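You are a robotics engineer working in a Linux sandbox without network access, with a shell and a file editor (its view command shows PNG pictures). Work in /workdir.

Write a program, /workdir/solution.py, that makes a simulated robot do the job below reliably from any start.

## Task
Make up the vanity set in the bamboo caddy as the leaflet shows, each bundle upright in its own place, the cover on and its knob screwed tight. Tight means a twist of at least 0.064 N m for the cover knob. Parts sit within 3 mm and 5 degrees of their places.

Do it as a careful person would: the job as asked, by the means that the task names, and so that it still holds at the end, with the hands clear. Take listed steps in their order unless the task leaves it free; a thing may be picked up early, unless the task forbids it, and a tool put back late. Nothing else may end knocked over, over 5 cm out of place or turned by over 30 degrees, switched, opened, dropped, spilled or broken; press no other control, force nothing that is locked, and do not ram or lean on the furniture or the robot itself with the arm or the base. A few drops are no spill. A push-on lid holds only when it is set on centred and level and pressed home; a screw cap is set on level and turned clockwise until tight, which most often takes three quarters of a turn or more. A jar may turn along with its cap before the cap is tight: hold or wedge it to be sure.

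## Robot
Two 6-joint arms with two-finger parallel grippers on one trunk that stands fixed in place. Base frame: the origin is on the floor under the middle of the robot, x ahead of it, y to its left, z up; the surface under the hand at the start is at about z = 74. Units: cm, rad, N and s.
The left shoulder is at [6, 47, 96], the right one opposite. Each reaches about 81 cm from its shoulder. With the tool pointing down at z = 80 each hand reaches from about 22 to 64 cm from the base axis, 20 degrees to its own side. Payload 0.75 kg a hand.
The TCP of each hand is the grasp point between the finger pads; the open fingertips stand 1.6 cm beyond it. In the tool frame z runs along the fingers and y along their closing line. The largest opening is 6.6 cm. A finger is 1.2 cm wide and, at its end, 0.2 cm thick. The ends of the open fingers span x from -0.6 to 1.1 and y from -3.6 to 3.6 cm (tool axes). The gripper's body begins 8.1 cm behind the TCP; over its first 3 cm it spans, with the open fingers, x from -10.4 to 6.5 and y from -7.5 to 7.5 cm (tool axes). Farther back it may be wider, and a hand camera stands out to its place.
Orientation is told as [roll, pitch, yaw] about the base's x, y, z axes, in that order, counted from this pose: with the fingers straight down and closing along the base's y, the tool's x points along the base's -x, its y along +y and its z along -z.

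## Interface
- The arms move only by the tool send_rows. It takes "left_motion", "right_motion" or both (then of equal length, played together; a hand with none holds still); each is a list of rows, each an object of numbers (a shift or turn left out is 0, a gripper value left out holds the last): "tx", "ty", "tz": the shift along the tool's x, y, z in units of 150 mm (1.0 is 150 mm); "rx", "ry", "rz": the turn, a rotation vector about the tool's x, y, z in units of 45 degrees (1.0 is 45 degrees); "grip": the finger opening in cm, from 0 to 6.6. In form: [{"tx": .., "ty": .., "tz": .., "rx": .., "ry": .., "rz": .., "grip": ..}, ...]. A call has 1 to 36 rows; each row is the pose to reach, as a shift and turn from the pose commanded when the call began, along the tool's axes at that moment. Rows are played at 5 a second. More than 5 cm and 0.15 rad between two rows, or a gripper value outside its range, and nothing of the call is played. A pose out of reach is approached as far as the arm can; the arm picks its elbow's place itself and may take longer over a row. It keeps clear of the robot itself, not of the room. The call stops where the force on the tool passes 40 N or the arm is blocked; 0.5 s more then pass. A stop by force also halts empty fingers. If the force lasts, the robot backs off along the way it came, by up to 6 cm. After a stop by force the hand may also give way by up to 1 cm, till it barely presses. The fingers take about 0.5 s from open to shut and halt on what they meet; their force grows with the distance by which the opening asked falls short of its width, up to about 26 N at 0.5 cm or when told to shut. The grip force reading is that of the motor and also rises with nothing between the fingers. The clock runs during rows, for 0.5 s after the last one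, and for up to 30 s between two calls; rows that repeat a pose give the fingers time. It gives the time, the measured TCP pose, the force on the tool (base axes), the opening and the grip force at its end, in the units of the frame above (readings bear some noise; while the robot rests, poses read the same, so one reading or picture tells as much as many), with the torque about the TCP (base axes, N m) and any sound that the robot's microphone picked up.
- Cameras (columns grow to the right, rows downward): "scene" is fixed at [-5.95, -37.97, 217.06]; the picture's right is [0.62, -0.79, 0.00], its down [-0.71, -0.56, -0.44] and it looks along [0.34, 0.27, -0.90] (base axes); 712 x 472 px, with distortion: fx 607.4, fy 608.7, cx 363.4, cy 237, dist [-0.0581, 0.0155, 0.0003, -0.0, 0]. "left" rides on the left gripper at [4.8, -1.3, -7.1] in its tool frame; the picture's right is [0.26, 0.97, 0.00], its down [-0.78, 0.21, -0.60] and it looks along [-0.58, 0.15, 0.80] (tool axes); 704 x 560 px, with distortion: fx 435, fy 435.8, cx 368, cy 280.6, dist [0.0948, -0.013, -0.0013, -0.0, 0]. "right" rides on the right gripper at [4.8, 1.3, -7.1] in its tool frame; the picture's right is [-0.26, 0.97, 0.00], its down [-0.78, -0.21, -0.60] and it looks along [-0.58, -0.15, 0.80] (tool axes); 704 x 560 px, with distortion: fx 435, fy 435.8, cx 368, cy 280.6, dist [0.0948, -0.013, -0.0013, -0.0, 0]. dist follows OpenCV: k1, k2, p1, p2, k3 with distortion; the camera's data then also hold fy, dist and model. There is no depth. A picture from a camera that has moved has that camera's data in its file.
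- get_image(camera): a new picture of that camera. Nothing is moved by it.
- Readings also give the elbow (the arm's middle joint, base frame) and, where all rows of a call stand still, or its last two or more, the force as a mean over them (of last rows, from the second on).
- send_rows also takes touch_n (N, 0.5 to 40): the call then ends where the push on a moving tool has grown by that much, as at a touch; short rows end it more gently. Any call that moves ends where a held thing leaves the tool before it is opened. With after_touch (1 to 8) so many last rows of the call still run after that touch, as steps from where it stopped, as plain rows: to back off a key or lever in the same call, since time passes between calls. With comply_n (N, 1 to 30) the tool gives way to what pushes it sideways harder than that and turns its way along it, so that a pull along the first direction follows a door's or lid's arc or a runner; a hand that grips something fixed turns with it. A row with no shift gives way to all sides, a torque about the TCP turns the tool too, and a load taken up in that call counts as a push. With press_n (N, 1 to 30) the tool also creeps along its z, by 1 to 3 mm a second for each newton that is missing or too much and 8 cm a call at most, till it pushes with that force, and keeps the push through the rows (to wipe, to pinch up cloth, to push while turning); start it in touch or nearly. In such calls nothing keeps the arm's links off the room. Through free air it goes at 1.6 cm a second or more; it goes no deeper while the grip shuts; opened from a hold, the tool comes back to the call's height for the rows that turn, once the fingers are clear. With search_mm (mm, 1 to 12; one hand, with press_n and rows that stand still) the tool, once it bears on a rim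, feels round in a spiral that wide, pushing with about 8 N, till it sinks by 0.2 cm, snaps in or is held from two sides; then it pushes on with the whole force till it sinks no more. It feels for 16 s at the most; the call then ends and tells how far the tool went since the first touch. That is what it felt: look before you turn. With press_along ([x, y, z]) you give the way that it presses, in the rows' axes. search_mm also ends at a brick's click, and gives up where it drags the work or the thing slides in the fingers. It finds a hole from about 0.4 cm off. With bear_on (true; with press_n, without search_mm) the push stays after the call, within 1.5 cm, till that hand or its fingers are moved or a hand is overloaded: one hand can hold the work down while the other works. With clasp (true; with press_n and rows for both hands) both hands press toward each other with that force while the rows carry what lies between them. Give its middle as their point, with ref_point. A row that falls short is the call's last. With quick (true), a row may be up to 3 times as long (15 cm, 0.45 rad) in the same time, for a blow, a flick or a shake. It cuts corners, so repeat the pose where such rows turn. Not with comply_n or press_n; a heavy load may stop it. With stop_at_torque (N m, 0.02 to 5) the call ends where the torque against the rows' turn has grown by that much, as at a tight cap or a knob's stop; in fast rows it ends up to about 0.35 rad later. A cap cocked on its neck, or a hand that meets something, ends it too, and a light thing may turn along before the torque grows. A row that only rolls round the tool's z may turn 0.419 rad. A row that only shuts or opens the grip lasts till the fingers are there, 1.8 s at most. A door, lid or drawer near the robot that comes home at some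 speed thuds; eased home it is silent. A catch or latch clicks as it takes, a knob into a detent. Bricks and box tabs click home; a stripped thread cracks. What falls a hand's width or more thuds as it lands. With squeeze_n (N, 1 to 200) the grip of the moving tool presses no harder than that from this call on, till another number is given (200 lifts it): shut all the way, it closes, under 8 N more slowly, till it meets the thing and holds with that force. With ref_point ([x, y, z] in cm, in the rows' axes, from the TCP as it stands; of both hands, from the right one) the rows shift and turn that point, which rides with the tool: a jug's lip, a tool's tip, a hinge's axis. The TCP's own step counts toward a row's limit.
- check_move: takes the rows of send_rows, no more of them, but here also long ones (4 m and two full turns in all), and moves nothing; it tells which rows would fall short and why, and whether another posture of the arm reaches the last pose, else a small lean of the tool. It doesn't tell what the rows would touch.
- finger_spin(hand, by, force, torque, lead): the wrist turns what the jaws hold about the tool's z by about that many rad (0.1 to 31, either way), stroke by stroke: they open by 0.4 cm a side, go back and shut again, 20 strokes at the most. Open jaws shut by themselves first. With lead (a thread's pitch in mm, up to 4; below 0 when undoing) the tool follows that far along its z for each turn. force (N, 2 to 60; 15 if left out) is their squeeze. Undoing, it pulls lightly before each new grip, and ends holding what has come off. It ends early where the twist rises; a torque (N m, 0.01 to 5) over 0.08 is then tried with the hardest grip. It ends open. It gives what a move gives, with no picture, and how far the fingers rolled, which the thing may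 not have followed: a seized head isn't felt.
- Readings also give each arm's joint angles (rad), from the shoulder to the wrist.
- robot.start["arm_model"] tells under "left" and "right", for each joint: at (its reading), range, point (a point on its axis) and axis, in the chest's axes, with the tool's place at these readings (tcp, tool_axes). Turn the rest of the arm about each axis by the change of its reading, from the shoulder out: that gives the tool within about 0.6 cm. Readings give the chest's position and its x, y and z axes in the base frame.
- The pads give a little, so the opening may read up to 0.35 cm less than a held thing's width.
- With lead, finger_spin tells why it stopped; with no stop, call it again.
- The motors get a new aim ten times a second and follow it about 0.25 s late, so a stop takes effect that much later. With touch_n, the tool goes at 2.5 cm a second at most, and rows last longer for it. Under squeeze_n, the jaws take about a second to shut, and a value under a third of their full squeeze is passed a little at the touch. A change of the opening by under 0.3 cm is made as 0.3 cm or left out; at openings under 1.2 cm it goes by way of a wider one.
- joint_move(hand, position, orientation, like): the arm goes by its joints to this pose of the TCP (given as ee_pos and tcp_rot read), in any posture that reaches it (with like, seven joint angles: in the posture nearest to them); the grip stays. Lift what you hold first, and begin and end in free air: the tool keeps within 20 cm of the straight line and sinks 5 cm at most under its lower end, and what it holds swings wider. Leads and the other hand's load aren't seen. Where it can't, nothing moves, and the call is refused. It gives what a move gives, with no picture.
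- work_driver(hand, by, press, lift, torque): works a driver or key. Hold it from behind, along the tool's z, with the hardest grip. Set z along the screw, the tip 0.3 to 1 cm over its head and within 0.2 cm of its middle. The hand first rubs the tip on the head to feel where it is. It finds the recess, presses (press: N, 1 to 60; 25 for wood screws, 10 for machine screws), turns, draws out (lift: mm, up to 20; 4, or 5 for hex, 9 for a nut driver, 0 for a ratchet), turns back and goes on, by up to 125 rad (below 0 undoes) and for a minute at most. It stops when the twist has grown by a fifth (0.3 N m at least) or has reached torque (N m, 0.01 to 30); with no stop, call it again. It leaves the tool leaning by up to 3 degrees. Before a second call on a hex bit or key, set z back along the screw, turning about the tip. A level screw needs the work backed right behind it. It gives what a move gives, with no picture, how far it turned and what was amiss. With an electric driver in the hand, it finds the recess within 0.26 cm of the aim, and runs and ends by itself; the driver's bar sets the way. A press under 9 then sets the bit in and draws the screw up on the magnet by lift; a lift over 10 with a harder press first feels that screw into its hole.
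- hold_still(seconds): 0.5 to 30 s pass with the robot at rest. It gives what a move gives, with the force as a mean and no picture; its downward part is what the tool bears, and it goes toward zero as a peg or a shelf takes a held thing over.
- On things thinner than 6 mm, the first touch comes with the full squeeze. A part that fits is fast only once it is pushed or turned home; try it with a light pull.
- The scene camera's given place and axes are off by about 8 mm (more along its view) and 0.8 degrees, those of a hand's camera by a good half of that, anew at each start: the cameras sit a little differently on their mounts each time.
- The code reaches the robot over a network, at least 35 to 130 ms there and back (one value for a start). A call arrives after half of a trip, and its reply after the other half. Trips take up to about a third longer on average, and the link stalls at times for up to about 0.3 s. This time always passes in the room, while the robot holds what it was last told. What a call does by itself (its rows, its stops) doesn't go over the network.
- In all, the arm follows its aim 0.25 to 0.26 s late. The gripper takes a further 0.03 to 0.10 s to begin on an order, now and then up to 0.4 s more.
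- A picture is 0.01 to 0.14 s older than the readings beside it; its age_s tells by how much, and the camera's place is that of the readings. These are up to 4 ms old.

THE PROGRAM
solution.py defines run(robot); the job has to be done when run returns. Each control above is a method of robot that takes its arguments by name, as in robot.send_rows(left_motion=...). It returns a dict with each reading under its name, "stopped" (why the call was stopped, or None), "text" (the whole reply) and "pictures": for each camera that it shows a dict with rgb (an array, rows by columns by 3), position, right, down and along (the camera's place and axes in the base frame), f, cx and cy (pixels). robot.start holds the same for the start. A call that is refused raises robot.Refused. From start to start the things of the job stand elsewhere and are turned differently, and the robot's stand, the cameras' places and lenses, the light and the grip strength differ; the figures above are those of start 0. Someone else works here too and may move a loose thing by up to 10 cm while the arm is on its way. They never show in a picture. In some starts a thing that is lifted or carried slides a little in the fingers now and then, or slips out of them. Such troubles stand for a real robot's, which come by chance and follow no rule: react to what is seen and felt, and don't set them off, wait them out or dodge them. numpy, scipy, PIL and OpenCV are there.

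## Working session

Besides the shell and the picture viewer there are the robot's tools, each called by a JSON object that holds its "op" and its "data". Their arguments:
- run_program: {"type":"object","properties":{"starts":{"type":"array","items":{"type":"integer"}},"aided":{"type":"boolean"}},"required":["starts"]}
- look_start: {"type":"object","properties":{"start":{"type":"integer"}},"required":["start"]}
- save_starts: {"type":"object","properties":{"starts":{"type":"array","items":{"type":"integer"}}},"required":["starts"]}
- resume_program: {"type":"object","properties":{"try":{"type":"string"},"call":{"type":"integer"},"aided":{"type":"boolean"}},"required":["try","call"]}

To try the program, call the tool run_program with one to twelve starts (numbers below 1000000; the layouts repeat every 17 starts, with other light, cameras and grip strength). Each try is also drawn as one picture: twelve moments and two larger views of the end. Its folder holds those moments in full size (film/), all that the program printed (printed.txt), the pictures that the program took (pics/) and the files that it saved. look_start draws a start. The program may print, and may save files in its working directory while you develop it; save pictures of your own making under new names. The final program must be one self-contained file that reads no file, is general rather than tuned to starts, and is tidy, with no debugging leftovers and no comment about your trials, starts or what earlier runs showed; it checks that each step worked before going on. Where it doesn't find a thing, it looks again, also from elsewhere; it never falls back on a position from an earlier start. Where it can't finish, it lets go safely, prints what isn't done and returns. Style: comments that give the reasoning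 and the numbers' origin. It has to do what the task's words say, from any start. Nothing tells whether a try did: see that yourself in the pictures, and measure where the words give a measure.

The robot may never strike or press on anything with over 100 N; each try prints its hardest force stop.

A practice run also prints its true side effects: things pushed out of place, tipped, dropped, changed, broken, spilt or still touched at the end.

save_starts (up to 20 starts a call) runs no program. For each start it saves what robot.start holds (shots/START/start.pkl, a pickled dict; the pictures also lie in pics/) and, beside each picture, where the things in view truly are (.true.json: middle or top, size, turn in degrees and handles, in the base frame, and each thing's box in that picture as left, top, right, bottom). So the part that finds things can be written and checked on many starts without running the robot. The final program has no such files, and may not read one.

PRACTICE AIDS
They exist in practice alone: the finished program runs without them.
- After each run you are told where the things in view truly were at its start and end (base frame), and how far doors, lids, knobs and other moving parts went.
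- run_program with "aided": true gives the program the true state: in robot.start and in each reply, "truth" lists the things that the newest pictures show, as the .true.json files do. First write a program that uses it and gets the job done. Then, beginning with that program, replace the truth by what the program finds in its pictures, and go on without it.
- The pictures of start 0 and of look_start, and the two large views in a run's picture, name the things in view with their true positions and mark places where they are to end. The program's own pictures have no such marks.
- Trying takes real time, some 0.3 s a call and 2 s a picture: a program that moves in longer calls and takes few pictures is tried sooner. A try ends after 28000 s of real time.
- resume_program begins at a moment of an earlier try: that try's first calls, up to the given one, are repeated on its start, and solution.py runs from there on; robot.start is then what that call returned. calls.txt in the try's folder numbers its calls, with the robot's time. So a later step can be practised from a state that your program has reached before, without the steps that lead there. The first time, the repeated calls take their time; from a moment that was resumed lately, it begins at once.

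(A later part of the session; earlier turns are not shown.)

```bash
cd /workdir && cat src/45_motion.py src/50_room.py src/55_cell.py
```

```text
class Trouble(Exception):
    """A step did not go as planned; the job goes on from what is then seen."""


def strides(path):
    """How far the tool goes between postures; a row may be 5 cm or 0.15 rad, so a radian counts 36 cm."""
    tools = chain(path)[:, -1]
    moves = twist_between(tools[:-1], tools[1:])
    return np.maximum(length(moves[:, :3]), 36 * length(moves[:, 3:]))


class Arm:
    """Moves one arm by joint paths, with the joints' friction made up for."""

    # N m for a radian between command and reading, from pushing on the mat.
    STIFFNESS = np.array([43.0, 265.0, 227.0, 10.0, 37.0, 10.0])

    def __init__(self, robot, side):
        self.robot, self.side = robot, side
        self.sign = 1 if side == "right" else -1
        self.shoulder = pose((6, -47 * self.sign, 96))
        self.park = np.array([0.22 * self.sign, -0.43, 2.1, 0, 1.48, 0.22 * self.sign])
        self.friction, self.model, self.load = Friction(), None, None
        self.read(robot.start)
        self.command = self.q.copy()

    def read(self, reply):
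        # The third of the seven readings is a blank; the left arm counts its rolls the other way.
        self.q = np.delete(reply[self.side + "_joint angles"], 2) * [self.sign, 1, 1, self.sign, 1, self.sign]
        self.gap, self.reply = reply[self.side + "_finger_gap"], reply

    @property
    def tool(self):
        return self.model.tool(self.q)

    def send(self, commands, grip=None, **options):
        """Play joint commands as rows, each told from the pose commanded before the call."""
        commands = np.vstack([self.command, commands])
        commands = np.vstack([np.linspace(a, b, int(way / 4.5) + 2)[1:]
                              for a, b, way in zip(commands, commands[1:], strides(commands))])
        for part in np.array_split(commands, -(-len(commands) // 36)):
            steps = twist_between(chain(self.command)[-1], chain(part)[:, -1]) / np.repeat([15, np.pi / 4], 3)
            rows = [dict(zip(("tx", "ty", "tz", "rx", "ry", "rz"), map(float, step))) for step in steps]
            if grip is not None:
                rows = [dict(row, grip=float(grip)) for row in rows]
            self.read(self.robot.send_rows(**{self.side + "_motion": rows}, **options))
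            self.command = part[-1]
            if self.reply["stopped"]:
                self.command = self.q.copy()  # as the robot does it after a stop
                raise Trouble(f"the {self.side} arm was stopped: {self.reply['stopped']}")

    def follow(self, path, step=3.5, grip=None, free=True):
        """Go along a dense joint path, step cm a row at most, easing in and out."""
        path = np.vstack([self.q, path])
        way = np.r_[0, np.cumsum(strides(path) + 1e-9)]
        count = int(np.ceil(way[-1] / step)) + (3 if way[-1] > 0.7 else 1)
        speeds = np.minimum(1, np.minimum(np.arange(1, count + 1), np.arange(count, 0, -1)) ** 1.5 / 5)
        marks = way[-1] * np.cumsum(speeds) / speeds.sum()
        rows = np.array([np.interp(marks, way, joint) for joint in path.T]).T
        dragged, command, direction, commands = self.q, self.command, np.zeros(6), []
        for row in rows:
            # A joint keeps its command until it has to move by more than the readings' error.
            moving = np.abs(row - dragged) > np.where(direction * (row - dragged) > 0, 0, 0.001)
            direction = np.where(moving, np.sign(row - dragged), direction)
            dragged = np.where(moving, row, dragged)
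            command = np.where(moving, row - self.friction.lag(row, direction), command)
            commands.append(command)
        self.send(commands + [command] * (1 + (way[-1] > 3)), grip)
        if free and direction.any():
            self.friction.learn(self.q, direction, self.q - command, length(self.q - path[0]))

    def straight(self, target, start=None):
        """The joint path on which the tool goes straight to a pose."""
        start = self.tool if start is None else start
        twist = twist_between(start, target)
        count = int(length(twist[:3]) / 0.5 + length(twist[3:]) / 0.05) + 2
        return self.model.angles(between(start, target, np.linspace(0, 1, count)))

    def line(self, target, step=1.5, **options):
        path = self.straight(target)
        if not ((path > LOWEST - 0.12) & (path < HIGHEST + 0.03)).all():
            raise Trouble(f"the {self.side} arm does not reach")
        self.follow(path, step, **options)

    def aim(self, target, point=PAD, within=0.1, tries=5):
        """Bring a point of the tool over its place in the target pose, to within so many cm.

        Each move lands about 0.7 mm off at random, so it is made again until one is good.
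        """
        for _ in range(tries):
            miss = carry(self.tool, point) - carry(target, point)
            if length(miss[:2]) < within and abs(miss[2]) < 0.17 and length(twist_between(self.tool, target)[3:]) < 0.02:
                return
            self.line(target, 1.0)

    def press(self, force, shifts=((0, 0, 0),), point=PAD):
        """Push with a force (N) from where the tool is, by the joints' springs, through some shifts."""
        slopes = (adjoint(pose(-carry(self.tool, point))) @ joint_twists(self.model.frames(self.q)))[:3]
        spring = np.array(force) @ slopes / 100 / self.STIFFNESS
        path = self.model.angles(shifted(self.tool, np.array(shifts, float)))
        self.send(np.vstack([path, path[-1]]) + spring - self.friction.lag(self.q, np.tanh(spring / 0.002)))

    def relax(self):
        """Take the spring out of the joints."""
        self.send([self.q - self.friction.lag(self.q, 0)])

    def grip(self, gap, squeeze=200):
        self.send([self.command] * 3, gap, squeeze_n=squeeze)
        for _ in range(4):
            before = self.gap
            if abs(before - gap) < 0.1:
                break
            self.send([self.command] * 2)
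            if abs(self.gap - before) < 0.02:
                break

    def mount(self):
        """The camera's pose on the tool, as the robot tells it."""
        start = self.robot.start
        axes = Rotation.from_euler("xyz", start[self.side + "_tcp_rot"]).as_matrix() @ FINGERS_DOWN
        return inverse(pose(start[self.side + "_ee_pos"], axes)) @ Picture(start["pictures"][self.side]).told_pose


# ---------------------------------------------------------------------------
# Keeping clear: the arm as balls, all else as boxes and cylinders.
# ---------------------------------------------------------------------------

class Blocks:
    """Obstacles, each a (pose, half sizes, round) triple."""

    def __init__(self, blocks):
        self.blocks = [(inverse(place).astype(np.float32), np.array(half, np.float32), is_round,
                        place[2, 3] + np.abs(place[2, :3]) @ half) for place, half, is_round in blocks]

    def distance(self, points, radii=0.0):
        """The gap (cm) from each ball to the nearest block or the table; 4 at most."""
        points = np.asarray(points, np.float32)
        radii = np.broadcast_to(radii, points.shape[:-1])
        low = points[..., 2] - radii
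        gap = np.minimum(low - TABLE_TOP, 4.0)
        for back, half, is_round, top in self.blocks:
            near = low < top + 4
            out = np.abs(carry(back, points[near]))
            if is_round:
                out[:, 0], out[:, 1] = length(out[:, :2]), -9
            out -= half
            gap[near] = np.minimum(gap[near], length(np.maximum(out, 0)) + np.minimum(out.max(1), 0) - radii[near])
        return gap


def block(xs, ys, zs):
    low, high = np.array([xs, ys, zs], float).T
    return pose((low + high) / 2), np.abs(high - low) / 2, False


MAT_BLOCK = block((-28, 28), (-14, 16), (-2, 0))
FIXED_BLOCKS = ([MAT_BLOCK]
                + [block((-8.1, 8.1), (a * 2.2, a * 2.9), (0, CADDY_RIM)) for a in SIDES]
                + [block((a * 7.4, a * 8.1), (-2.9, 2.9), (0, CADDY_RIM)) for a in SIDES]
                + [block((a * 6.7, a * 8.8), (-3.6, 3.6), (0, 0.95)) for a in SIDES]
                + [block((-8, 8), (-2.8, 2.8), (0, CADDY_FLOOR))]
                + [block((x - 1.1, x + 1.1), (y - 2.8, y + 2.8), (0, HOLDER_RIM)) for x, y in HOLDERS])


@lru_cache(maxsize=None)
def finger_points(gap):
    """Points on the fingers, closer together than a divider is thick plus twice the margin."""
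    points = []
    for side in SIDES:
        tip, back = finger_corners(side, gap, 7.2).reshape(2, 4, 3)
        points += [ring for share in np.linspace(0, 1, 11) ** 1.3 for corners in [tip + share * (back - tip)]
                   for ring in (corners, (corners + corners[[1, 3, 0, 2]]) / 2)]
    return np.vstack(points)


def hand_balls(gap, sign):
    """Rows of (x, y, z, radius) in the tool's frame: carriages, rail, bracket, camera, motor."""
    return np.array([(x, a * (gap / 2 + 2.6), -6.6, 1.7) for a in SIDES for x in (-1.3, 0.4)]
                    + [(x, y, -10.3, 2.4) for y in (-4.8, -1.6, 1.6, 4.8) for x in (-1.3, 1.0)]
                    + [(-5, 0, -11.2, 2.6), (-8, 0, -10.6, 2.8), (5.0, 1.3 * sign, -8.0, 1.8),
                       (0, 0, -14.5, 3.6), (0, 0, -19.5, 3.8)])


def arm_balls(arm, q, gap):
    """Centres and radii of the balls of an arm, without its fingers, at one or many postures."""
    frames = arm.model.frames(q)
    hand = hand_balls(gap, arm.sign)
    forearm = [(0, 0, z) for z in np.linspace(0, 25, 6)]
    upper = [(0, 0, z) for z in np.linspace(0, 30, 6)]
    centres = [carry(frames[..., 5, :, :], hand[:, :3]), carry(frames[..., 2, :, :], forearm),
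               carry(frames[..., 1, :, :], upper)]
    return np.concatenate(centres, -2), np.r_[hand[:, 3], [4.0] * 6, [5.0] * 6]


# ---------------------------------------------------------------------------
# What the robot knows of the table, and how it looks at it.
# ---------------------------------------------------------------------------

class Thing:
    """A loose part: its pose (None while it is not found) and how sure that is."""

    def __init__(self, name, kind, shape, half, is_round):
        self.name, self.kind, self.shape = name, kind, shape
        self.half, self.is_round = np.array(half), is_round
        self.place, self.spread = None, None
        self.holder, self.held = None, None
        self.grasps = grasps_of(self)

    def now(self):
        return self.holder.tool @ self.held if self.holder else self.place

    def block(self):
        return self.now(), self.half, self.is_round

    def skin(self):
        """Points on the outline of its block, at most about a cm apart."""
        if self.is_round:
            ring = np.array([(np.cos(a), np.sin(a)) for a in np.arange(12) * np.pi / 6])
        else:
            xs, ys = (np.linspace(-1, 1, int(2 * h) + 2) for h in self.half[:2])
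            ring = np.array([(x, y) for x in xs for y in ys if max(abs(x), abs(y)) == 1])
        return np.array([(x, y, z) for x, y in ring for z in np.linspace(-1, 1, 4)]) * self.half


class View:
    """A picture, the camera's pose, and the covariance of that pose's twist in the caddy's frame."""

    def __init__(self, picture, camera, spread, hands):
        self.picture, self.camera, self.spread, self.hands = picture, camera, spread, hands


class Cell:
    """The two arms, the board and the parts."""

    def __init__(self, robot):
        self.robot, self.rng = robot, np.random.default_rng(0)
        self.arms = [Arm(robot, "left"), Arm(robot, "right")]
        divider = Shape([box((-0.17, 0.17), (-2.14, 2.14), (-3.3, 3.3), "walnut")])
        self.dividers = [Thing(name, "divider", divider, (0.2, 2.15, 3.3), False)
                         for name in ("first divider", "second divider")]
        self.bundles = [
            Thing("pink swabs", "bundle", swab_shape("pink", "pink sticks", "pink tips"), (1.85, 1.85, 3.75), True),
            Thing("pad stack", "bundle", pad_shape(), (1.85, 1.85, 3.45), True),
            Thing("black swabs", "bundle", swab_shape("black", "sticks", "black"), (1.85, 1.85, 3.75), True)]
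        self.cover = Thing("cover", "cover", cover_shape(), (8.1, 2.9, 2.9), False)
        self.knob = Thing("knob", "knob", knob_shape(), (1.4, 1.4, 1.3), True)
        self.things = self.dividers + self.bundles + [self.cover, self.knob]
        self.leaflet = None

    def other(self, arm):
        return self.arms[arm is self.arms[0]]

    def scenery(self, but=None):
        """[(shape, pose)] of all that is known, but for the board or one thing."""
        return ([(shape, np.eye(4)) for shape in (TABLE, BOARD) if shape is not but]
                + [(t.shape, t.now()) for t in self.things if t is not but and t.now() is not None])

    def look(self, arm):
        """Take a picture with a hand camera; the board in it refines the arm's calibration."""
        picture = Picture(self.robot.get_image(camera=arm.side)["pictures"][arm.side])
        camera, spread = arm.model.camera(arm.q)
        hands = [(hand_shape(a.gap), a.tool) for a in self.arms]
        fit = Fit(picture, camera, BOARD, np.eye(4), self.scenery(BOARD) + hands, spread, self.rng)
        if fit.count > 40 and fit.support > 0.45:
            arm.model.board_sights.append((arm.q, *fit.sight()))
            arm.model.solve()
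            camera = inverse(nudge(fit.seen, fit.twist))
            spread = np.linalg.inv(fit.information + fit.stiffness)
            hands[self.arms.index(arm)] = hand_shape(arm.gap), camera @ inverse(arm.model.mount)
        view = View(picture, camera, spread, hands)
        view.board, view.arm = fit, arm
        return view

    def seat_camera(self, view):
        """Find the fingers' outlines, which tell where the camera sits on the hand."""
        arm = view.arm
        model = arm.model
        tool = view.camera @ inverse(model.mount)
        spread = adjoint(model.mount) @ model.spread[18:, 18:] @ adjoint(model.mount).T
        fit = Fit(view.picture, view.camera, finger_shape(arm.gap), tool, self.scenery(),
                  2 * spread + spread_of([0.01] * 3, [0.001] * 3), self.rng)
        if fit.count > 40 and fit.support > 0.5:
            model.finger_sights.append(fit.sight())
            model.solve()
        return fit

    def fit(self, thing, view, spread):
        """Fit a thing in one view and, if it is there, move it to where it is. Tells whether it is."""
        own = thing.holder is not None and thing.holder is view.arm
        place = view.camera @ inverse(view.arm.model.mount) @ thing.held if own else thing.now()
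        back = adjoint(inverse(place))
        blur = back @ view.spread @ back.T * (not own)
        others = self.scenery(thing) + view.hands
        information, pull, twist, found = np.zeros((6, 6)), np.zeros(6), np.zeros(6), False
        if thing is self.cover:
            stud = StudFit(view.picture, view.camera, place, others, spread + blur)
            information, pull, found = stud.information, stud.pull, stud.support > 0.3
        doubt = np.linalg.inv(np.linalg.inv(spread + blur) + information)
        twist = doubt @ pull
        fit = Fit(view.picture, view.camera, thing.shape, nudge(place, twist), others, doubt, self.rng)
        if fit.count > 15 and fit.support > 0.3:
            # The cover's edges lie in bands 3 mm wide, and it is chance which side of them shows.
            trust = 0.02 if thing is self.cover else 1.0
            information = information + trust * fit.information
            pull = pull + trust * (fit.pull + fit.information @ twist)
            found = found or thing is not self.cover
        blend = np.linalg.inv(np.eye(6) + information @ blur)
        thing.spread = np.linalg.inv(np.linalg.inv(spread) + blend @ information)
        twist = thing.spread @ blend @ pull
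        if thing.holder:
            thing.held = nudge(thing.held, twist)
        else:
            thing.place = nudge(thing.place, twist)
        fit.seen_it, fit.moved = found, twist
        return fit

    # -- keeping clear ------------------------------------------------------

    def blocks(self, *but):
        things = [t.block() for t in self.things if t not in but and t.place is not None and not t.holder]
        return Blocks(FIXED_BLOCKS + things + ([self.leaflet] if self.leaflet else []))

    def room(self, arm, path, blocks, gap=None, alone=False):
        """For each posture, the least gap (cm) of the fingers, and that of the arm's bulk."""
        gap = arm.gap if gap is None else gap
        centres, radii = arm_balls(arm, path, gap)
        fingers = blocks.distance(carry(arm.model.tool(path), finger_points(round(gap, 1)))).min(-1)
        bulk = blocks.distance(centres, radii).min(-1)
        if alone:
            return fingers, bulk
        other = self.other(arm)
        others, other_radii = arm_balls(other, other.q, OPEN)
        apart = (length(centres[..., None, :] - others) - radii[:, None] - other_radii).min((-1, -2))
        # The fingers stand 6 cm out from the balls, on either hand.
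        return fingers, np.minimum(bulk, apart - 9)

    def route(self, arm, start, end, load=None, held=None):
        """A clear joint path between two postures: the lowest of a few arches."""
        blocks = self.blocks(load)
        for height in (0, 0.05, 0.1, 0.16, 0.24, 0.35, 0.5):
            for arch in ((0, -1, 0, 0, 0, 0), (0, -1.6, 1.1, 0, 0.5, 0))[:1 + (height > 0)]:
                corners = [start, start + height * np.array(arch), end + height * np.array(arch), end]
                path = np.vstack([np.linspace(a, b, int(np.abs(b - a) @ [40, 40, 30, 15, 15, 8]) + 2)
                                  for a, b in zip(corners, corners[1:])])
                fingers, bulk = self.room(arm, path, blocks)
                room = np.minimum(fingers, bulk)
                if load:
                    room = np.minimum(room, blocks.distance(carry(arm.model.tool(path) @ held, load.skin())).min(-1))
                # The arm trails and cuts corners by up to 2 cm; its ends are as clear as they are.
                places = arm.model.tool(path)[:, :3, 3]
                wanted = np.minimum(2.2, np.minimum(*[room[i] - 0.3 + 0.3 * length(places - places[i]) for i in (0, -1)]))
                if (room > wanted).all():
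                    return path
        return None

    def travel(self, arm, q, grip=None):
        load = arm.load
        path = self.route(arm, arm.q, q, load, load and load.held)
        if path is None:
            raise Trouble(f"no clear way for the {arm.side} arm")
        arm.follow(path, 2.8 if load else 3.6, grip)
```

```bash
cd /workdir && cat src/70_plan.py src/80_skills.py; cat dev/aid.py dev/e4.py dev/build.py
```

```text
# ---------------------------------------------------------------------------
# Choosing an arm and a grasp that serve both where a part is and where it goes.
# ---------------------------------------------------------------------------

Grasp = namedtuple("Grasp", "tool width opening cost")  # tool: its pose in the part's frame
Move = namedtuple("Move", "cost arm relabel grasp goal")


def grasps_of(thing):
    """Grasps near the part's +z end. The fingers close along its y; the hand may lean about that line."""
    top = thing.half[2]
    if thing.kind == "divider":
        holds = [((0, 0, top - depth), 4.3, 5.8, cost) for depth, cost in ((1.8, 0), (1.2, 0.4))]
    elif thing.kind == "bundle":
        holds = [((0, 0, top - depth), 3.7, 5.6, cost) for depth, cost in ((2.0, 0), (1.2, 0.5))]
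    elif thing.kind == "knob":
        holds = [((0, 0, 0.4), 2.75, 4.6, 0)]
    else:
        holds = [((0, 0, top - 2.0), 5.8, OPEN, 0), ((0, 0, top - 1.2), 5.8, OPEN, 0.5)]
    return [Grasp(hinge(Y, lean, point) @ pose(axes=FINGERS_DOWN) @ hinge(Z, roll) @ pose(-PAD), width, opening, cost)
            for point, width, opening, cost in holds
            for lean in np.radians([0, 10, 20, 30, 38, 45, 52, 60]) for roll in (0, np.pi)]


def spins_of(thing):
    """The turns about its own axis that leave a part as it is."""
    return hinge(Z, np.arange(0, 2 * np.pi, np.pi / 12 if thing.is_round else np.pi))


def relabels_of(thing):
    """All turns that leave a part as it is; bundles and dividers are alike at both ends."""
    spins = spins_of(thing)
    return np.vstack([spins, hinge(Y, np.pi) @ spins]) if thing.kind in ("bundle", "divider") else spins


def ramp(value, free, costly):
    """0 up to free, 1 at costly, and growing by the square."""
    return np.maximum((value - free) / (costly - free), 0) ** 2


def strain(arm, tools, rise):
    """What speaks against tool poses and those rise cm above them; infinite out of reach."""
    # Fingers that close on a slant would topple a part.
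    cost = np.where(np.abs(tools[..., 2, 1]) < 0.2, 0.0, np.inf)
    cost += ramp(np.arccos(np.clip(-tools[..., 2, 2], -1, 1)), 0, 0.8)
    cost += ramp((tools @ arm.model.mount)[..., 2, 2], -0.5, 0.1)  # the camera should see the board
    for q in (arm.model.angles(tools), arm.model.angles(raised(tools, rise))):
        cost += np.where(within_range(q), 0.5, np.inf) * (
            1e-9 + ramp(q[..., 2], 1.0, 0.55) + ramp(q[..., 4], 0.6, 0.33)
            + ramp(np.abs(q[..., 3]), 1.2, 2.0) + ramp(np.abs(q[..., 5]), 2.2, 2.9))
    return cost


def crowding(cell, arm, tool, grasp, blocks, rise):
    """What speaks against the hand's way in and out; infinite where it would touch."""
    ways = ((grasp.opening, [tool @ pose((0, 0, -back)) for back in (0, 1.5, 3, 5)]),
            (grasp.width, [raised(tool, height) for height in (0, rise / 2, rise)]))
    rooms = [cell.room(arm, arm.model.angles(np.array(tools)), blocks, gap, alone=True) for gap, tools in ways]
    fingers, bulk = np.min([np.min(room, 1) for room in rooms], 0)
    return np.inf if fingers < 0.15 or bulk < 0.7 else ramp(fingers, 0.9, 0.3) + ramp(bulk, 2.5, 1.0)


def rise_at(thing, place):
    """How far a part goes straight up or down there: in the caddy it must clear what stands in it."""
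    if not in_caddy(place):
        return 3.0
    return {"divider": 4.8, "bundle": 8.5, "cover": 6.3, "knob": 2.5}[thing.kind]


def in_caddy(place):
    return abs(place[0, 3]) < 8 and abs(place[1, 3]) < 3


def best_move(cell, thing, start, goal, below=np.inf, careful=True):
    """The cheapest way to take a part from one pose to another in one grasp, or None."""
    grasps, relabels, spins = thing.grasps, relabels_of(thing), spins_of(thing)
    tools = np.array([grasp.tool for grasp in grasps])
    ends = [(places[:, None] @ tools, rise_at(thing, places[0])) for places in (start @ relabels, goal @ spins)]
    options = []
    for arm in cell.arms:
        taking, leaving = (strain(arm, *end) for end in ends)
        options += [(grasp.cost + taking[:, k].min() + leaving[:, k].min(), k, arm, taking[:, k], leaving[:, k])
                    for k, grasp in enumerate(grasps)]
    best, blocks = None, cell.blocks(thing) if careful else None
    for least, k, arm, *costs in sorted(options, key=lambda option: option[0]):
        if least >= below:
            break
        total, choice = grasps[k].cost, []
        for (poses, rise), cost in zip(ends, costs):
            found = (np.inf, 0)
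            for i in np.argsort(cost):
                if total + cost[i] >= below or cost[i] >= found[0]:
                    break
                extra = crowding(cell, arm, poses[i, k], grasps[k], blocks, rise) if careful else 0
                found = min(found, (cost[i] + extra, i))
            total += found[0]
            choice.append(found[1])
        if total < below:
            below, best = total, Move(total, arm, relabels[choice[0]], grasps[k], goal @ spins[choice[1]])
    return best


# ---------------------------------------------------------------------------
# Taking a part, carrying it and setting it down.
# ---------------------------------------------------------------------------

SQUEEZE = {"divider": 14, "bundle": 10, "cover": 16, "knob": 10}  # N


def resting_spread(place, slide, spin=0.03):
    """The doubt about a part that lies on something: it can only slide and spin."""
    axes = adjoint(pose(axes=place[:3, :3].T))
    return axes @ spread_of(slide, slide, 0.04, 0.008, 0.008, spin) @ axes.T


def held_spread(thing, slack):
    """The doubt about a held part: it can slide over the pads and swing about the line between them."""
    axes = adjoint(inverse(thing.held) @ pose(PAD))
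    return axes @ spread_of(0.2 * slack, 0.06, 0.2 * slack, 0.03, 0.08 * slack, 0.03) @ axes.T


def take(cell, thing, move):
    arm, grasp = move.arm, move.grasp
    thing.place = thing.place @ move.relabel
    cell.travel(arm, arm.model.angles(thing.place @ grasp.tool @ pose((0, 0, -7.5))), grasp.opening)
    for back, slide in ((4.5, 0.5), (0, 0.12)):
        fit = cell.fit(thing, cell.look(arm), resting_spread(thing.place, slide))
        if not fit.seen_it:
            raise Trouble(f"the {thing.name} is not where it was")
        arm.line(thing.place @ grasp.tool @ pose((0, 0, -back)), 1.2)
    arm.aim(thing.place @ grasp.tool, within=0.15)
    thing.held = inverse(arm.tool) @ thing.place
    arm.grip(0, SQUEEZE[thing.kind])
    if abs(arm.gap - grasp.width) > 0.5:
        raise Trouble(f"the fingers missed the {thing.name}")
    thing.holder, arm.load = arm, thing
    arm.line(raised(arm.tool, rise_at(thing, thing.place)), 1.0)
    cell.fit(thing, cell.look(arm), held_spread(thing, 1))


def bring(cell, thing, goal, height):
    """Carry the held part to a height over its goal, and see there how it sits in the hand."""
    arm = thing.holder
    cell.travel(arm, arm.model.angles(raised(goal, height) @ inverse(thing.held)))
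    cell.fit(thing, cell.look(arm), held_spread(thing, 1))


def steer(thing, place, step=1.0, **options):
    thing.holder.line(place @ inverse(thing.held), step, **options)


def line_up(thing, place, within):
    """Bring the held part's foot over its place."""
    thing.holder.aim(place @ inverse(thing.held), carry(thing.held, (0, 0, -thing.half[2])), within)


def let_go(cell, thing, opening):
    arm = thing.holder
    thing.place, thing.holder, arm.load = thing.now(), None, None
    arm.grip(opening)
    arm.line(arm.tool @ pose((0, 0, -5)), 1.0)


def insert_divider(cell, thing, goal):
    arm = thing.holder
    over = CADDY_RIM - CADDY_FLOOR
    bring(cell, thing, goal, over + 1.5)
    # The low corner is the one towards the robot.
    corner = np.array([goal[0, 3], -2.15, CADDY_RIM - 0.45])

    def leaning(angle, shift):
        return hinge(X, angle, corner + shift) @ pose(-corner) @ raised(goal, over - 0.45)

    line_up(thing, leaning(0.2, (0, 0.25, 0.9)), 0.12)
    cell.fit(thing, cell.look(arm), held_spread(thing, 0.4))
    line_up(thing, leaning(0.2, (0, 0.25, 0.9)), 0.1)
    steer(thing, leaning(0.2, (0, 0.25, 0)), 0.5, free=False)
    steer(thing, leaning(0.2, (0, -0.25, 0)), 0.5, free=False)
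    cell.fit(thing, cell.look(arm), held_spread(thing, 0.4))
    steer(thing, leaning(0, (0, -0.25, 0)), 1.0, free=False)
    cell.fit(thing, cell.look(arm), held_spread(thing, 0.4))
    steer(thing, raised(goal, over - 1.2), 0.4, free=False)
    cell.fit(thing, cell.look(arm), held_spread(thing, 0.4))
    steer(thing, raised(goal, -0.1), 0.6, free=False)
    cell.fit(thing, cell.look(arm), held_spread(thing, 0.4))


def insert_bundle(cell, thing, goal):
    arm = thing.holder
    bring(cell, thing, goal, 8.0)
    line_up(thing, raised(goal, 7.2), 0.15)
    steer(thing, raised(goal, 4.2))
    cell.fit(thing, cell.look(arm), held_spread(thing, 0.4))
    line_up(thing, raised(goal, 4.0), 0.12)
    steer(thing, raised(goal, 0.5), 0.8)
    cell.fit(thing, cell.look(arm), held_spread(thing, 0.4))
    line_up(thing, raised(goal, 0.35), 0.08)
    steer(thing, raised(goal, -0.1), 0.5, free=False)
    cell.fit(thing, cell.look(arm), held_spread(thing, 0.4))


def seat_cover(cell, thing, goal):
    arm = thing.holder
    bring(cell, thing, goal, 6.3)
    line_up(thing, raised(goal, 5.6), 0.15)
    steer(thing, raised(goal, 1.7), 0.8)
    cell.fit(thing, cell.look(arm), held_spread(thing, 0.4))
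    line_up(thing, raised(goal, 1.4), 0.1)
    steer(thing, raised(goal, 0.0), 0.4, free=False)
    for sway in (0.0, 0.4, 0.7, 1.0):
        off = goal[:3, 3] - thing.now()[:3, 3]
        shifts = [(off[0] + sway * np.sin(a), off[1] + 0.4 * sway * np.sin(2 * a), 0) for a in np.linspace(0, 2 * np.pi, 13)]
        arm.press((0, 0, -5), shifts if sway else shifts[:2])
        if thing.now()[2, 3] < goal[2, 3] + 0.15:
            break
    cell.fit(thing, cell.look(arm), held_spread(thing, 0.4))
    arm.relax()
import pickle, time
np.set_printoptions(linewidth=200,suppress=True,precision=2)
NAMES={'pink swabs':'pink','pad stack':'blue','black swabs':'black','cover':'clear','knob':'knob'}
def truth_setup(robot):
    c=Cell(robot); T=robot.start['truth']; cad=[t for t in T if 'caddy' in t['name']][0]
    c.base=inverse(hinge(Z,np.radians(cad['yaw']),[*cad['centre'][:2],74.9]))
    for a in c.arms: a.model=Calibration(c.base@a.shoulder,a.mount())
    for d,(x,y) in zip(c.dividers,HOLDERS): d.place=pose((x,y,3.6))
    for t in c.things[2:]:
        u=[u for u in T if NAMES[t.name] in u['name']][0]
        t.place=c.base@hinge(Z,np.radians(u['yaw']),np.array(u['centre'])-(0,0,.5*(t is c.cover)))@hinge(Y,np.radians(u['tilt']))
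    for t in c.things[2:]:
        if t.place is None: print('no',t.name)
    for t in c.things: t.spread=spread_of([.2,.2,.03],[.01,.01,.03])
    c.leaflet=block((-40,40),(26,40),(0,26)); c.shots=[]
    return c
def overlay(view,fits,name,s=1):
    pic=view.picture; im=(255*(pic.rgb/255)**.8).astype(np.uint8)
    for f in fits:
        if f is None or not f.count: continue
        for p,g in zip(f.found.pixels,f.good):
            x,y=np.round(p).astype(int); im[y:y+2,x:x+2]=(0,255,0) if g else (255,0,0)
    cv2.imwrite(name+'.jpg',im[...,::-1])
def keep(c,view,tag):
    c.shots.append(dict(tag=tag,side=view.arm.side,rgb=view.picture.rgb.astype(np.uint8),lens=(view.picture.focal,view.picture.centre,view.picture.dist),camera=view.camera,spread=view.spread,
       tools=[h[1] for h in view.hands],gaps=[a.gap for a in c.arms],qs=[a.q for a in c.arms],mount=view.arm.model.mount,things={t.name:t.now() for t in c.things}))
def view_pose(c,arm,target,dist,lean=None,spin=None,n=400,minroom=3):
    rng=c.rng; R=Rotation.from_rotvec(np.c_[rng.uniform(-1.1,1.1,(n,2)),np.zeros(n)]).as_matrix()@hinge(Z,rng.uniform(-np.pi,np.pi,n))[:,:3,:3]@FINGERS_DOWN
    along=(R@arm.model.mount[:3,:3]@unit([0,-.25,1])); P=pose(np.array(target)-dist*along-R@arm.model.mount[:3,3],R)
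    q=arm.model.angles(P); ok=within_range(q)&(abs(q[:,3])<1.6); q,P,along=q[ok],P[ok],along[ok]
    f,b=c.room(arm,q,c.blocks()); ok=np.minimum(f,b)>minroom
    return q[ok],P[ok],along[ok]
def calibrate(c,arm,n=7):
    done=[]
    for i in range(n):
        q,P,al=view_pose(c,arm,(c.rng.uniform(-6,6),2,2),[36,34,30,28,26,28,24,24][i],minroom=3.9)
        score=np.min([length((q-d)*[1,1,1,.7,1,.4]) for d in done],0) if done else -length(q-arm.q)
        q=q[np.argmax(np.minimum(score,1.0)-.15*length(q-arm.q))]; done.append(q)
        c.travel(arm,q,grip=(6.6,6.6,4.0,6.6,3.0,6.6,6.6,6.6)[i]); v=c.look(arm); f=c.seat_camera(v) if i<5 else None
        print(arm.side,i,'board',v.board.count,round(v.board.support,2),v.board.twist*[1,1,1,57,57,57],'fingers',f and (f.count,round(f.support,2),f.twist*[1,1,1,57,57,57]),'lag',(arm.q-q)*1000)
        overlay(v,[v.board,f],f'cal_{arm.side}{i}'); keep(c,v,'cal')
    print(arm.model.errors.reshape(4,6)*[1,1,1,1,1,1]); print(np.sqrt(np.diag(arm.model.spread)).reshape(4,6)*10); print(arm.friction.state.T*1000)
def logged(robot):
    log=[]; send=Arm.send
    def wrap(self,commands,grip=None,**k):
        c0=self.command.copy(); q0=self.q.copy(); send(self,commands,grip,**k)
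        log.append(dict(side=self.side,c0=c0,q0=q0,cmds=np.array(commands),q=self.q.copy(),F=np.r_[self.reply.get(self.side+'_mean force',self.reply[self.side+'_force']),self.reply[self.side+'_wrist_torque']],gap=self.gap,gf=self.reply[self.side+'_gripper_force'],tag=getattr(robot,'tag_',''),t=self.reply['time']))
    Arm.send=wrap; return log
class Spy:
    """Wraps the robot: counts calls, keeps the last truth."""
    def __init__(s,robot,n=0): s.r=robot; s.n=n; s.start=robot.start; s.Refused=robot.Refused; s.truth=robot.start.get('truth'); s.last=robot.start
    def __getattr__(s,k):
        f=getattr(s.r,k)
        def g(**kw):
            o=f(**kw); s.n+=1; s.last=o
            if k=='get_image': s.truth=o.get('truth')
            else:
                for w in ('sound','heard','thud','click','crack'):
                    if w in o.get('text',''): print('   SOUND',[l for l in o['text'].splitlines() if w in l]); break
            return o
        return g
def save(c,name):
    d=dict(n=c.robot.n,base=getattr(c,'base',None),leaflet=c.leaflet,arms=[dict(model=dict(a.model.__dict__),fr=dict(a.friction.__dict__),command=a.command) for a in c.arms],
        things=[dict(place=t.place,spread=t.spread,held=t.held,holder=t.holder and c.arms.index(t.holder)) for t in c.things])
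    pickle.dump(d,open(name+'.ck','wb')); print('CHECKPOINT',name,'call',c.robot.n)
def load(robot,path):
    d=pickle.load(open('/workdir/runs/'+path+'.ck','rb')); robot.n=d['n']; c=Cell(robot); c.base=d['base']; c.leaflet=d['leaflet']; c.shots=[]
    for a,e in zip(c.arms,d['arms']):
        a.model=Calibration(np.eye(4),np.eye(4)); a.model.__dict__.update(e['model']); a.friction.__dict__.update(e['fr'] if e['fr']['state'].ndim==1 else {}); a.command=e['command']
    for t,e in zip(c.things,d['things']):
        t.place,t.spread,t.held=e['place'],e['spread'],e['held']; t.holder=None if e['holder'] is None else c.arms[e['holder']]
        if t.holder: t.holder.load=t
    return c
def show(P):
    return f"{P[:3,3]} tilt({np.degrees(P[0,2]*np.sign(P[2,2])):.1f},{np.degrees(P[1,2]*np.sign(P[2,2])):.1f}) yaw {(np.degrees(np.arctan2(P[1,1],P[0,1])))%180-90:.1f}"
def true_of(c,t):
    T=[u for u in (c.robot.truth or []) if NAMES.get(t.name,'divider') in u['name']]
    if not T: return 'no truth'
    u=min(T,key=lambda u:length(carry(c.base,u['centre'])-t.now()[:3,3]))
    return f"true {carry(c.base,u['centre'])-(0,0,.5*(t is c.cover))} tilt {u['tilt']} yaw {u['yaw']+np.degrees(np.arctan2(c.base[1,0],c.base[0,0])):.0f}"
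def verbose():
    fit0=Cell.fit; send0=Arm.send; k=[0]
    def fit(c,t,v,spread,*a,**kw):
        f=fit0(c,t,v,spread,*a,**kw); k[0]+=1; nm=f'v{k[0]:03d}'
        overlay(v,[v.board,f],nm); keep(c,v,nm)
        print(f'{nm} #{c.robot.n} {t.name} B{v.board.count}/{v.board.support:.2f} {length(v.board.twist[:3]):.2f} T{f.count}/{f.support:.2f} tw{f.moved*[1,1,1,57,57,57]} {show(t.now())} | {true_of(c,t)}')
        return f
    def send(a,commands,grip=None,**kw):
        try: send0(a,commands,grip,**kw)
        finally:
            r=a.reply; print(f"     #{a.robot.n} {a.side[0]} n{len(commands)} lag{((a.q-a.command)*1000).round().astype(int)} F{np.array(r[a.side+'_force']).round()} M{np.array(r[a.side+'_wrist_torque'])} gap {a.gap:.2f} gf {r[a.side+'_gripper_force']:.1f}",show(a.load.now()) if a.load else carry(a.tool,PAD))
    Cell.fit=fit; Arm.send=send
def goals(c):
    return [pose((x,0,3.9)) for x in SLOTS]+[pose((x,0,.6+t.half[2])) for x,t in zip((-5,0,5),c.bundles)]+[pose((0,0,6.05)),pose((0,0,10.25))]
def run(robot):
    robot=Spy(robot); c=load(robot,'009_start3/done4'); verbose(); log=logged(Spy); c.cover.place=raised(c.cover.place,-.1)
    try:
        G=goals(c)
        for k in (5,6):
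            t=c.things[k]; g=G[k]
            m=best_move(c,t,t.place,g); print(t.name,m.arm.side,m.cost,m.grasp.tool[:3,2:].T)
            o=c.other(m.arm)
            if length(o.q-o.park)>.2: c.travel(o,o.park)
            take(c,t,m); save(c,f'took{k}')
            if k==6: break
            seat_cover(c,t,m.goal); let_go(c,t,m.grasp.opening); c.fit(t,c.look(m.arm),resting_spread(t.place,.2)); t.place=g; save(c,f'done{k}')
        arm=m.arm; g=m.goal
        bring(c,t,g,2.2); line_up(t,raised(g,1.4),.07); c.fit(t,c.look(arm),held_spread(t,.4)); line_up(t,raised(g,1.3),.07); save(c,'over')
        steer(t,raised(g,.3),.3,free=False); arm.press((0,0,-3)); c.fit(t,c.look(arm),held_spread(t,.4)); save(c,'on')
        K=pose((0,0,t.now()[2,3])); rel=inverse(pose(t.now()[:3,3]))@arm.tool
        A=np.radians(np.arange(-180,181,5)); Q=arm.model.angles(K@hinge(Z,A)@rel); ok=within_range(Q)&(Q[:,2]>.7); print(''.join('#' if o else '.' for o in ok))
        i=36; lo=hi=i
        while lo>0 and ok[lo-1]: lo-=1
        while hi<72 and ok[hi+1]: hi+=1
        lo,hi=A[lo],A[hi]; print(lo,hi); a0=0
        arm.load=None; t.place=K; t.holder=None; z=K[2,3]
        def arc(a,b,z): return arm.model.angles(pose((0,0,z))@hinge(Z,np.linspace(a,b,30))@rel)
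        for k in range(22):
            arm.follow(arc(a0,lo,z-.1),4.0,free=False)
            z=(arm.tool@inverse(rel))[2,3]
            c.look(arm); print('stroke',k,'z %.2f'%z,true_of(c,t),'|',true_of(c,c.cover))
            arm.relax(); arm.grip(3.6); arm.follow(arc(lo,hi,z),4.4); arm.aim(pose((0,0,z))@hinge(Z,hi)@rel,within=.15); arm.grip(0,8); a0=hi
            save(c,f's{k}')
            if arm.gap<2: break
    finally: pickle.dump(c.shots,open('shots.pkl','wb')); pickle.dump(log,open('log.pkl','wb'))
import sys,glob
s=''.join(open(f).read() for f in sorted(glob.glob('/workdir/src/*.py')))
for f in sys.argv[1:]: s+='\n\n'+open(f).read()
compile(s,'solution.py','exec'); open('/workdir/solution.py','w').write(s); print(len(s.splitlines()),'lines')
```

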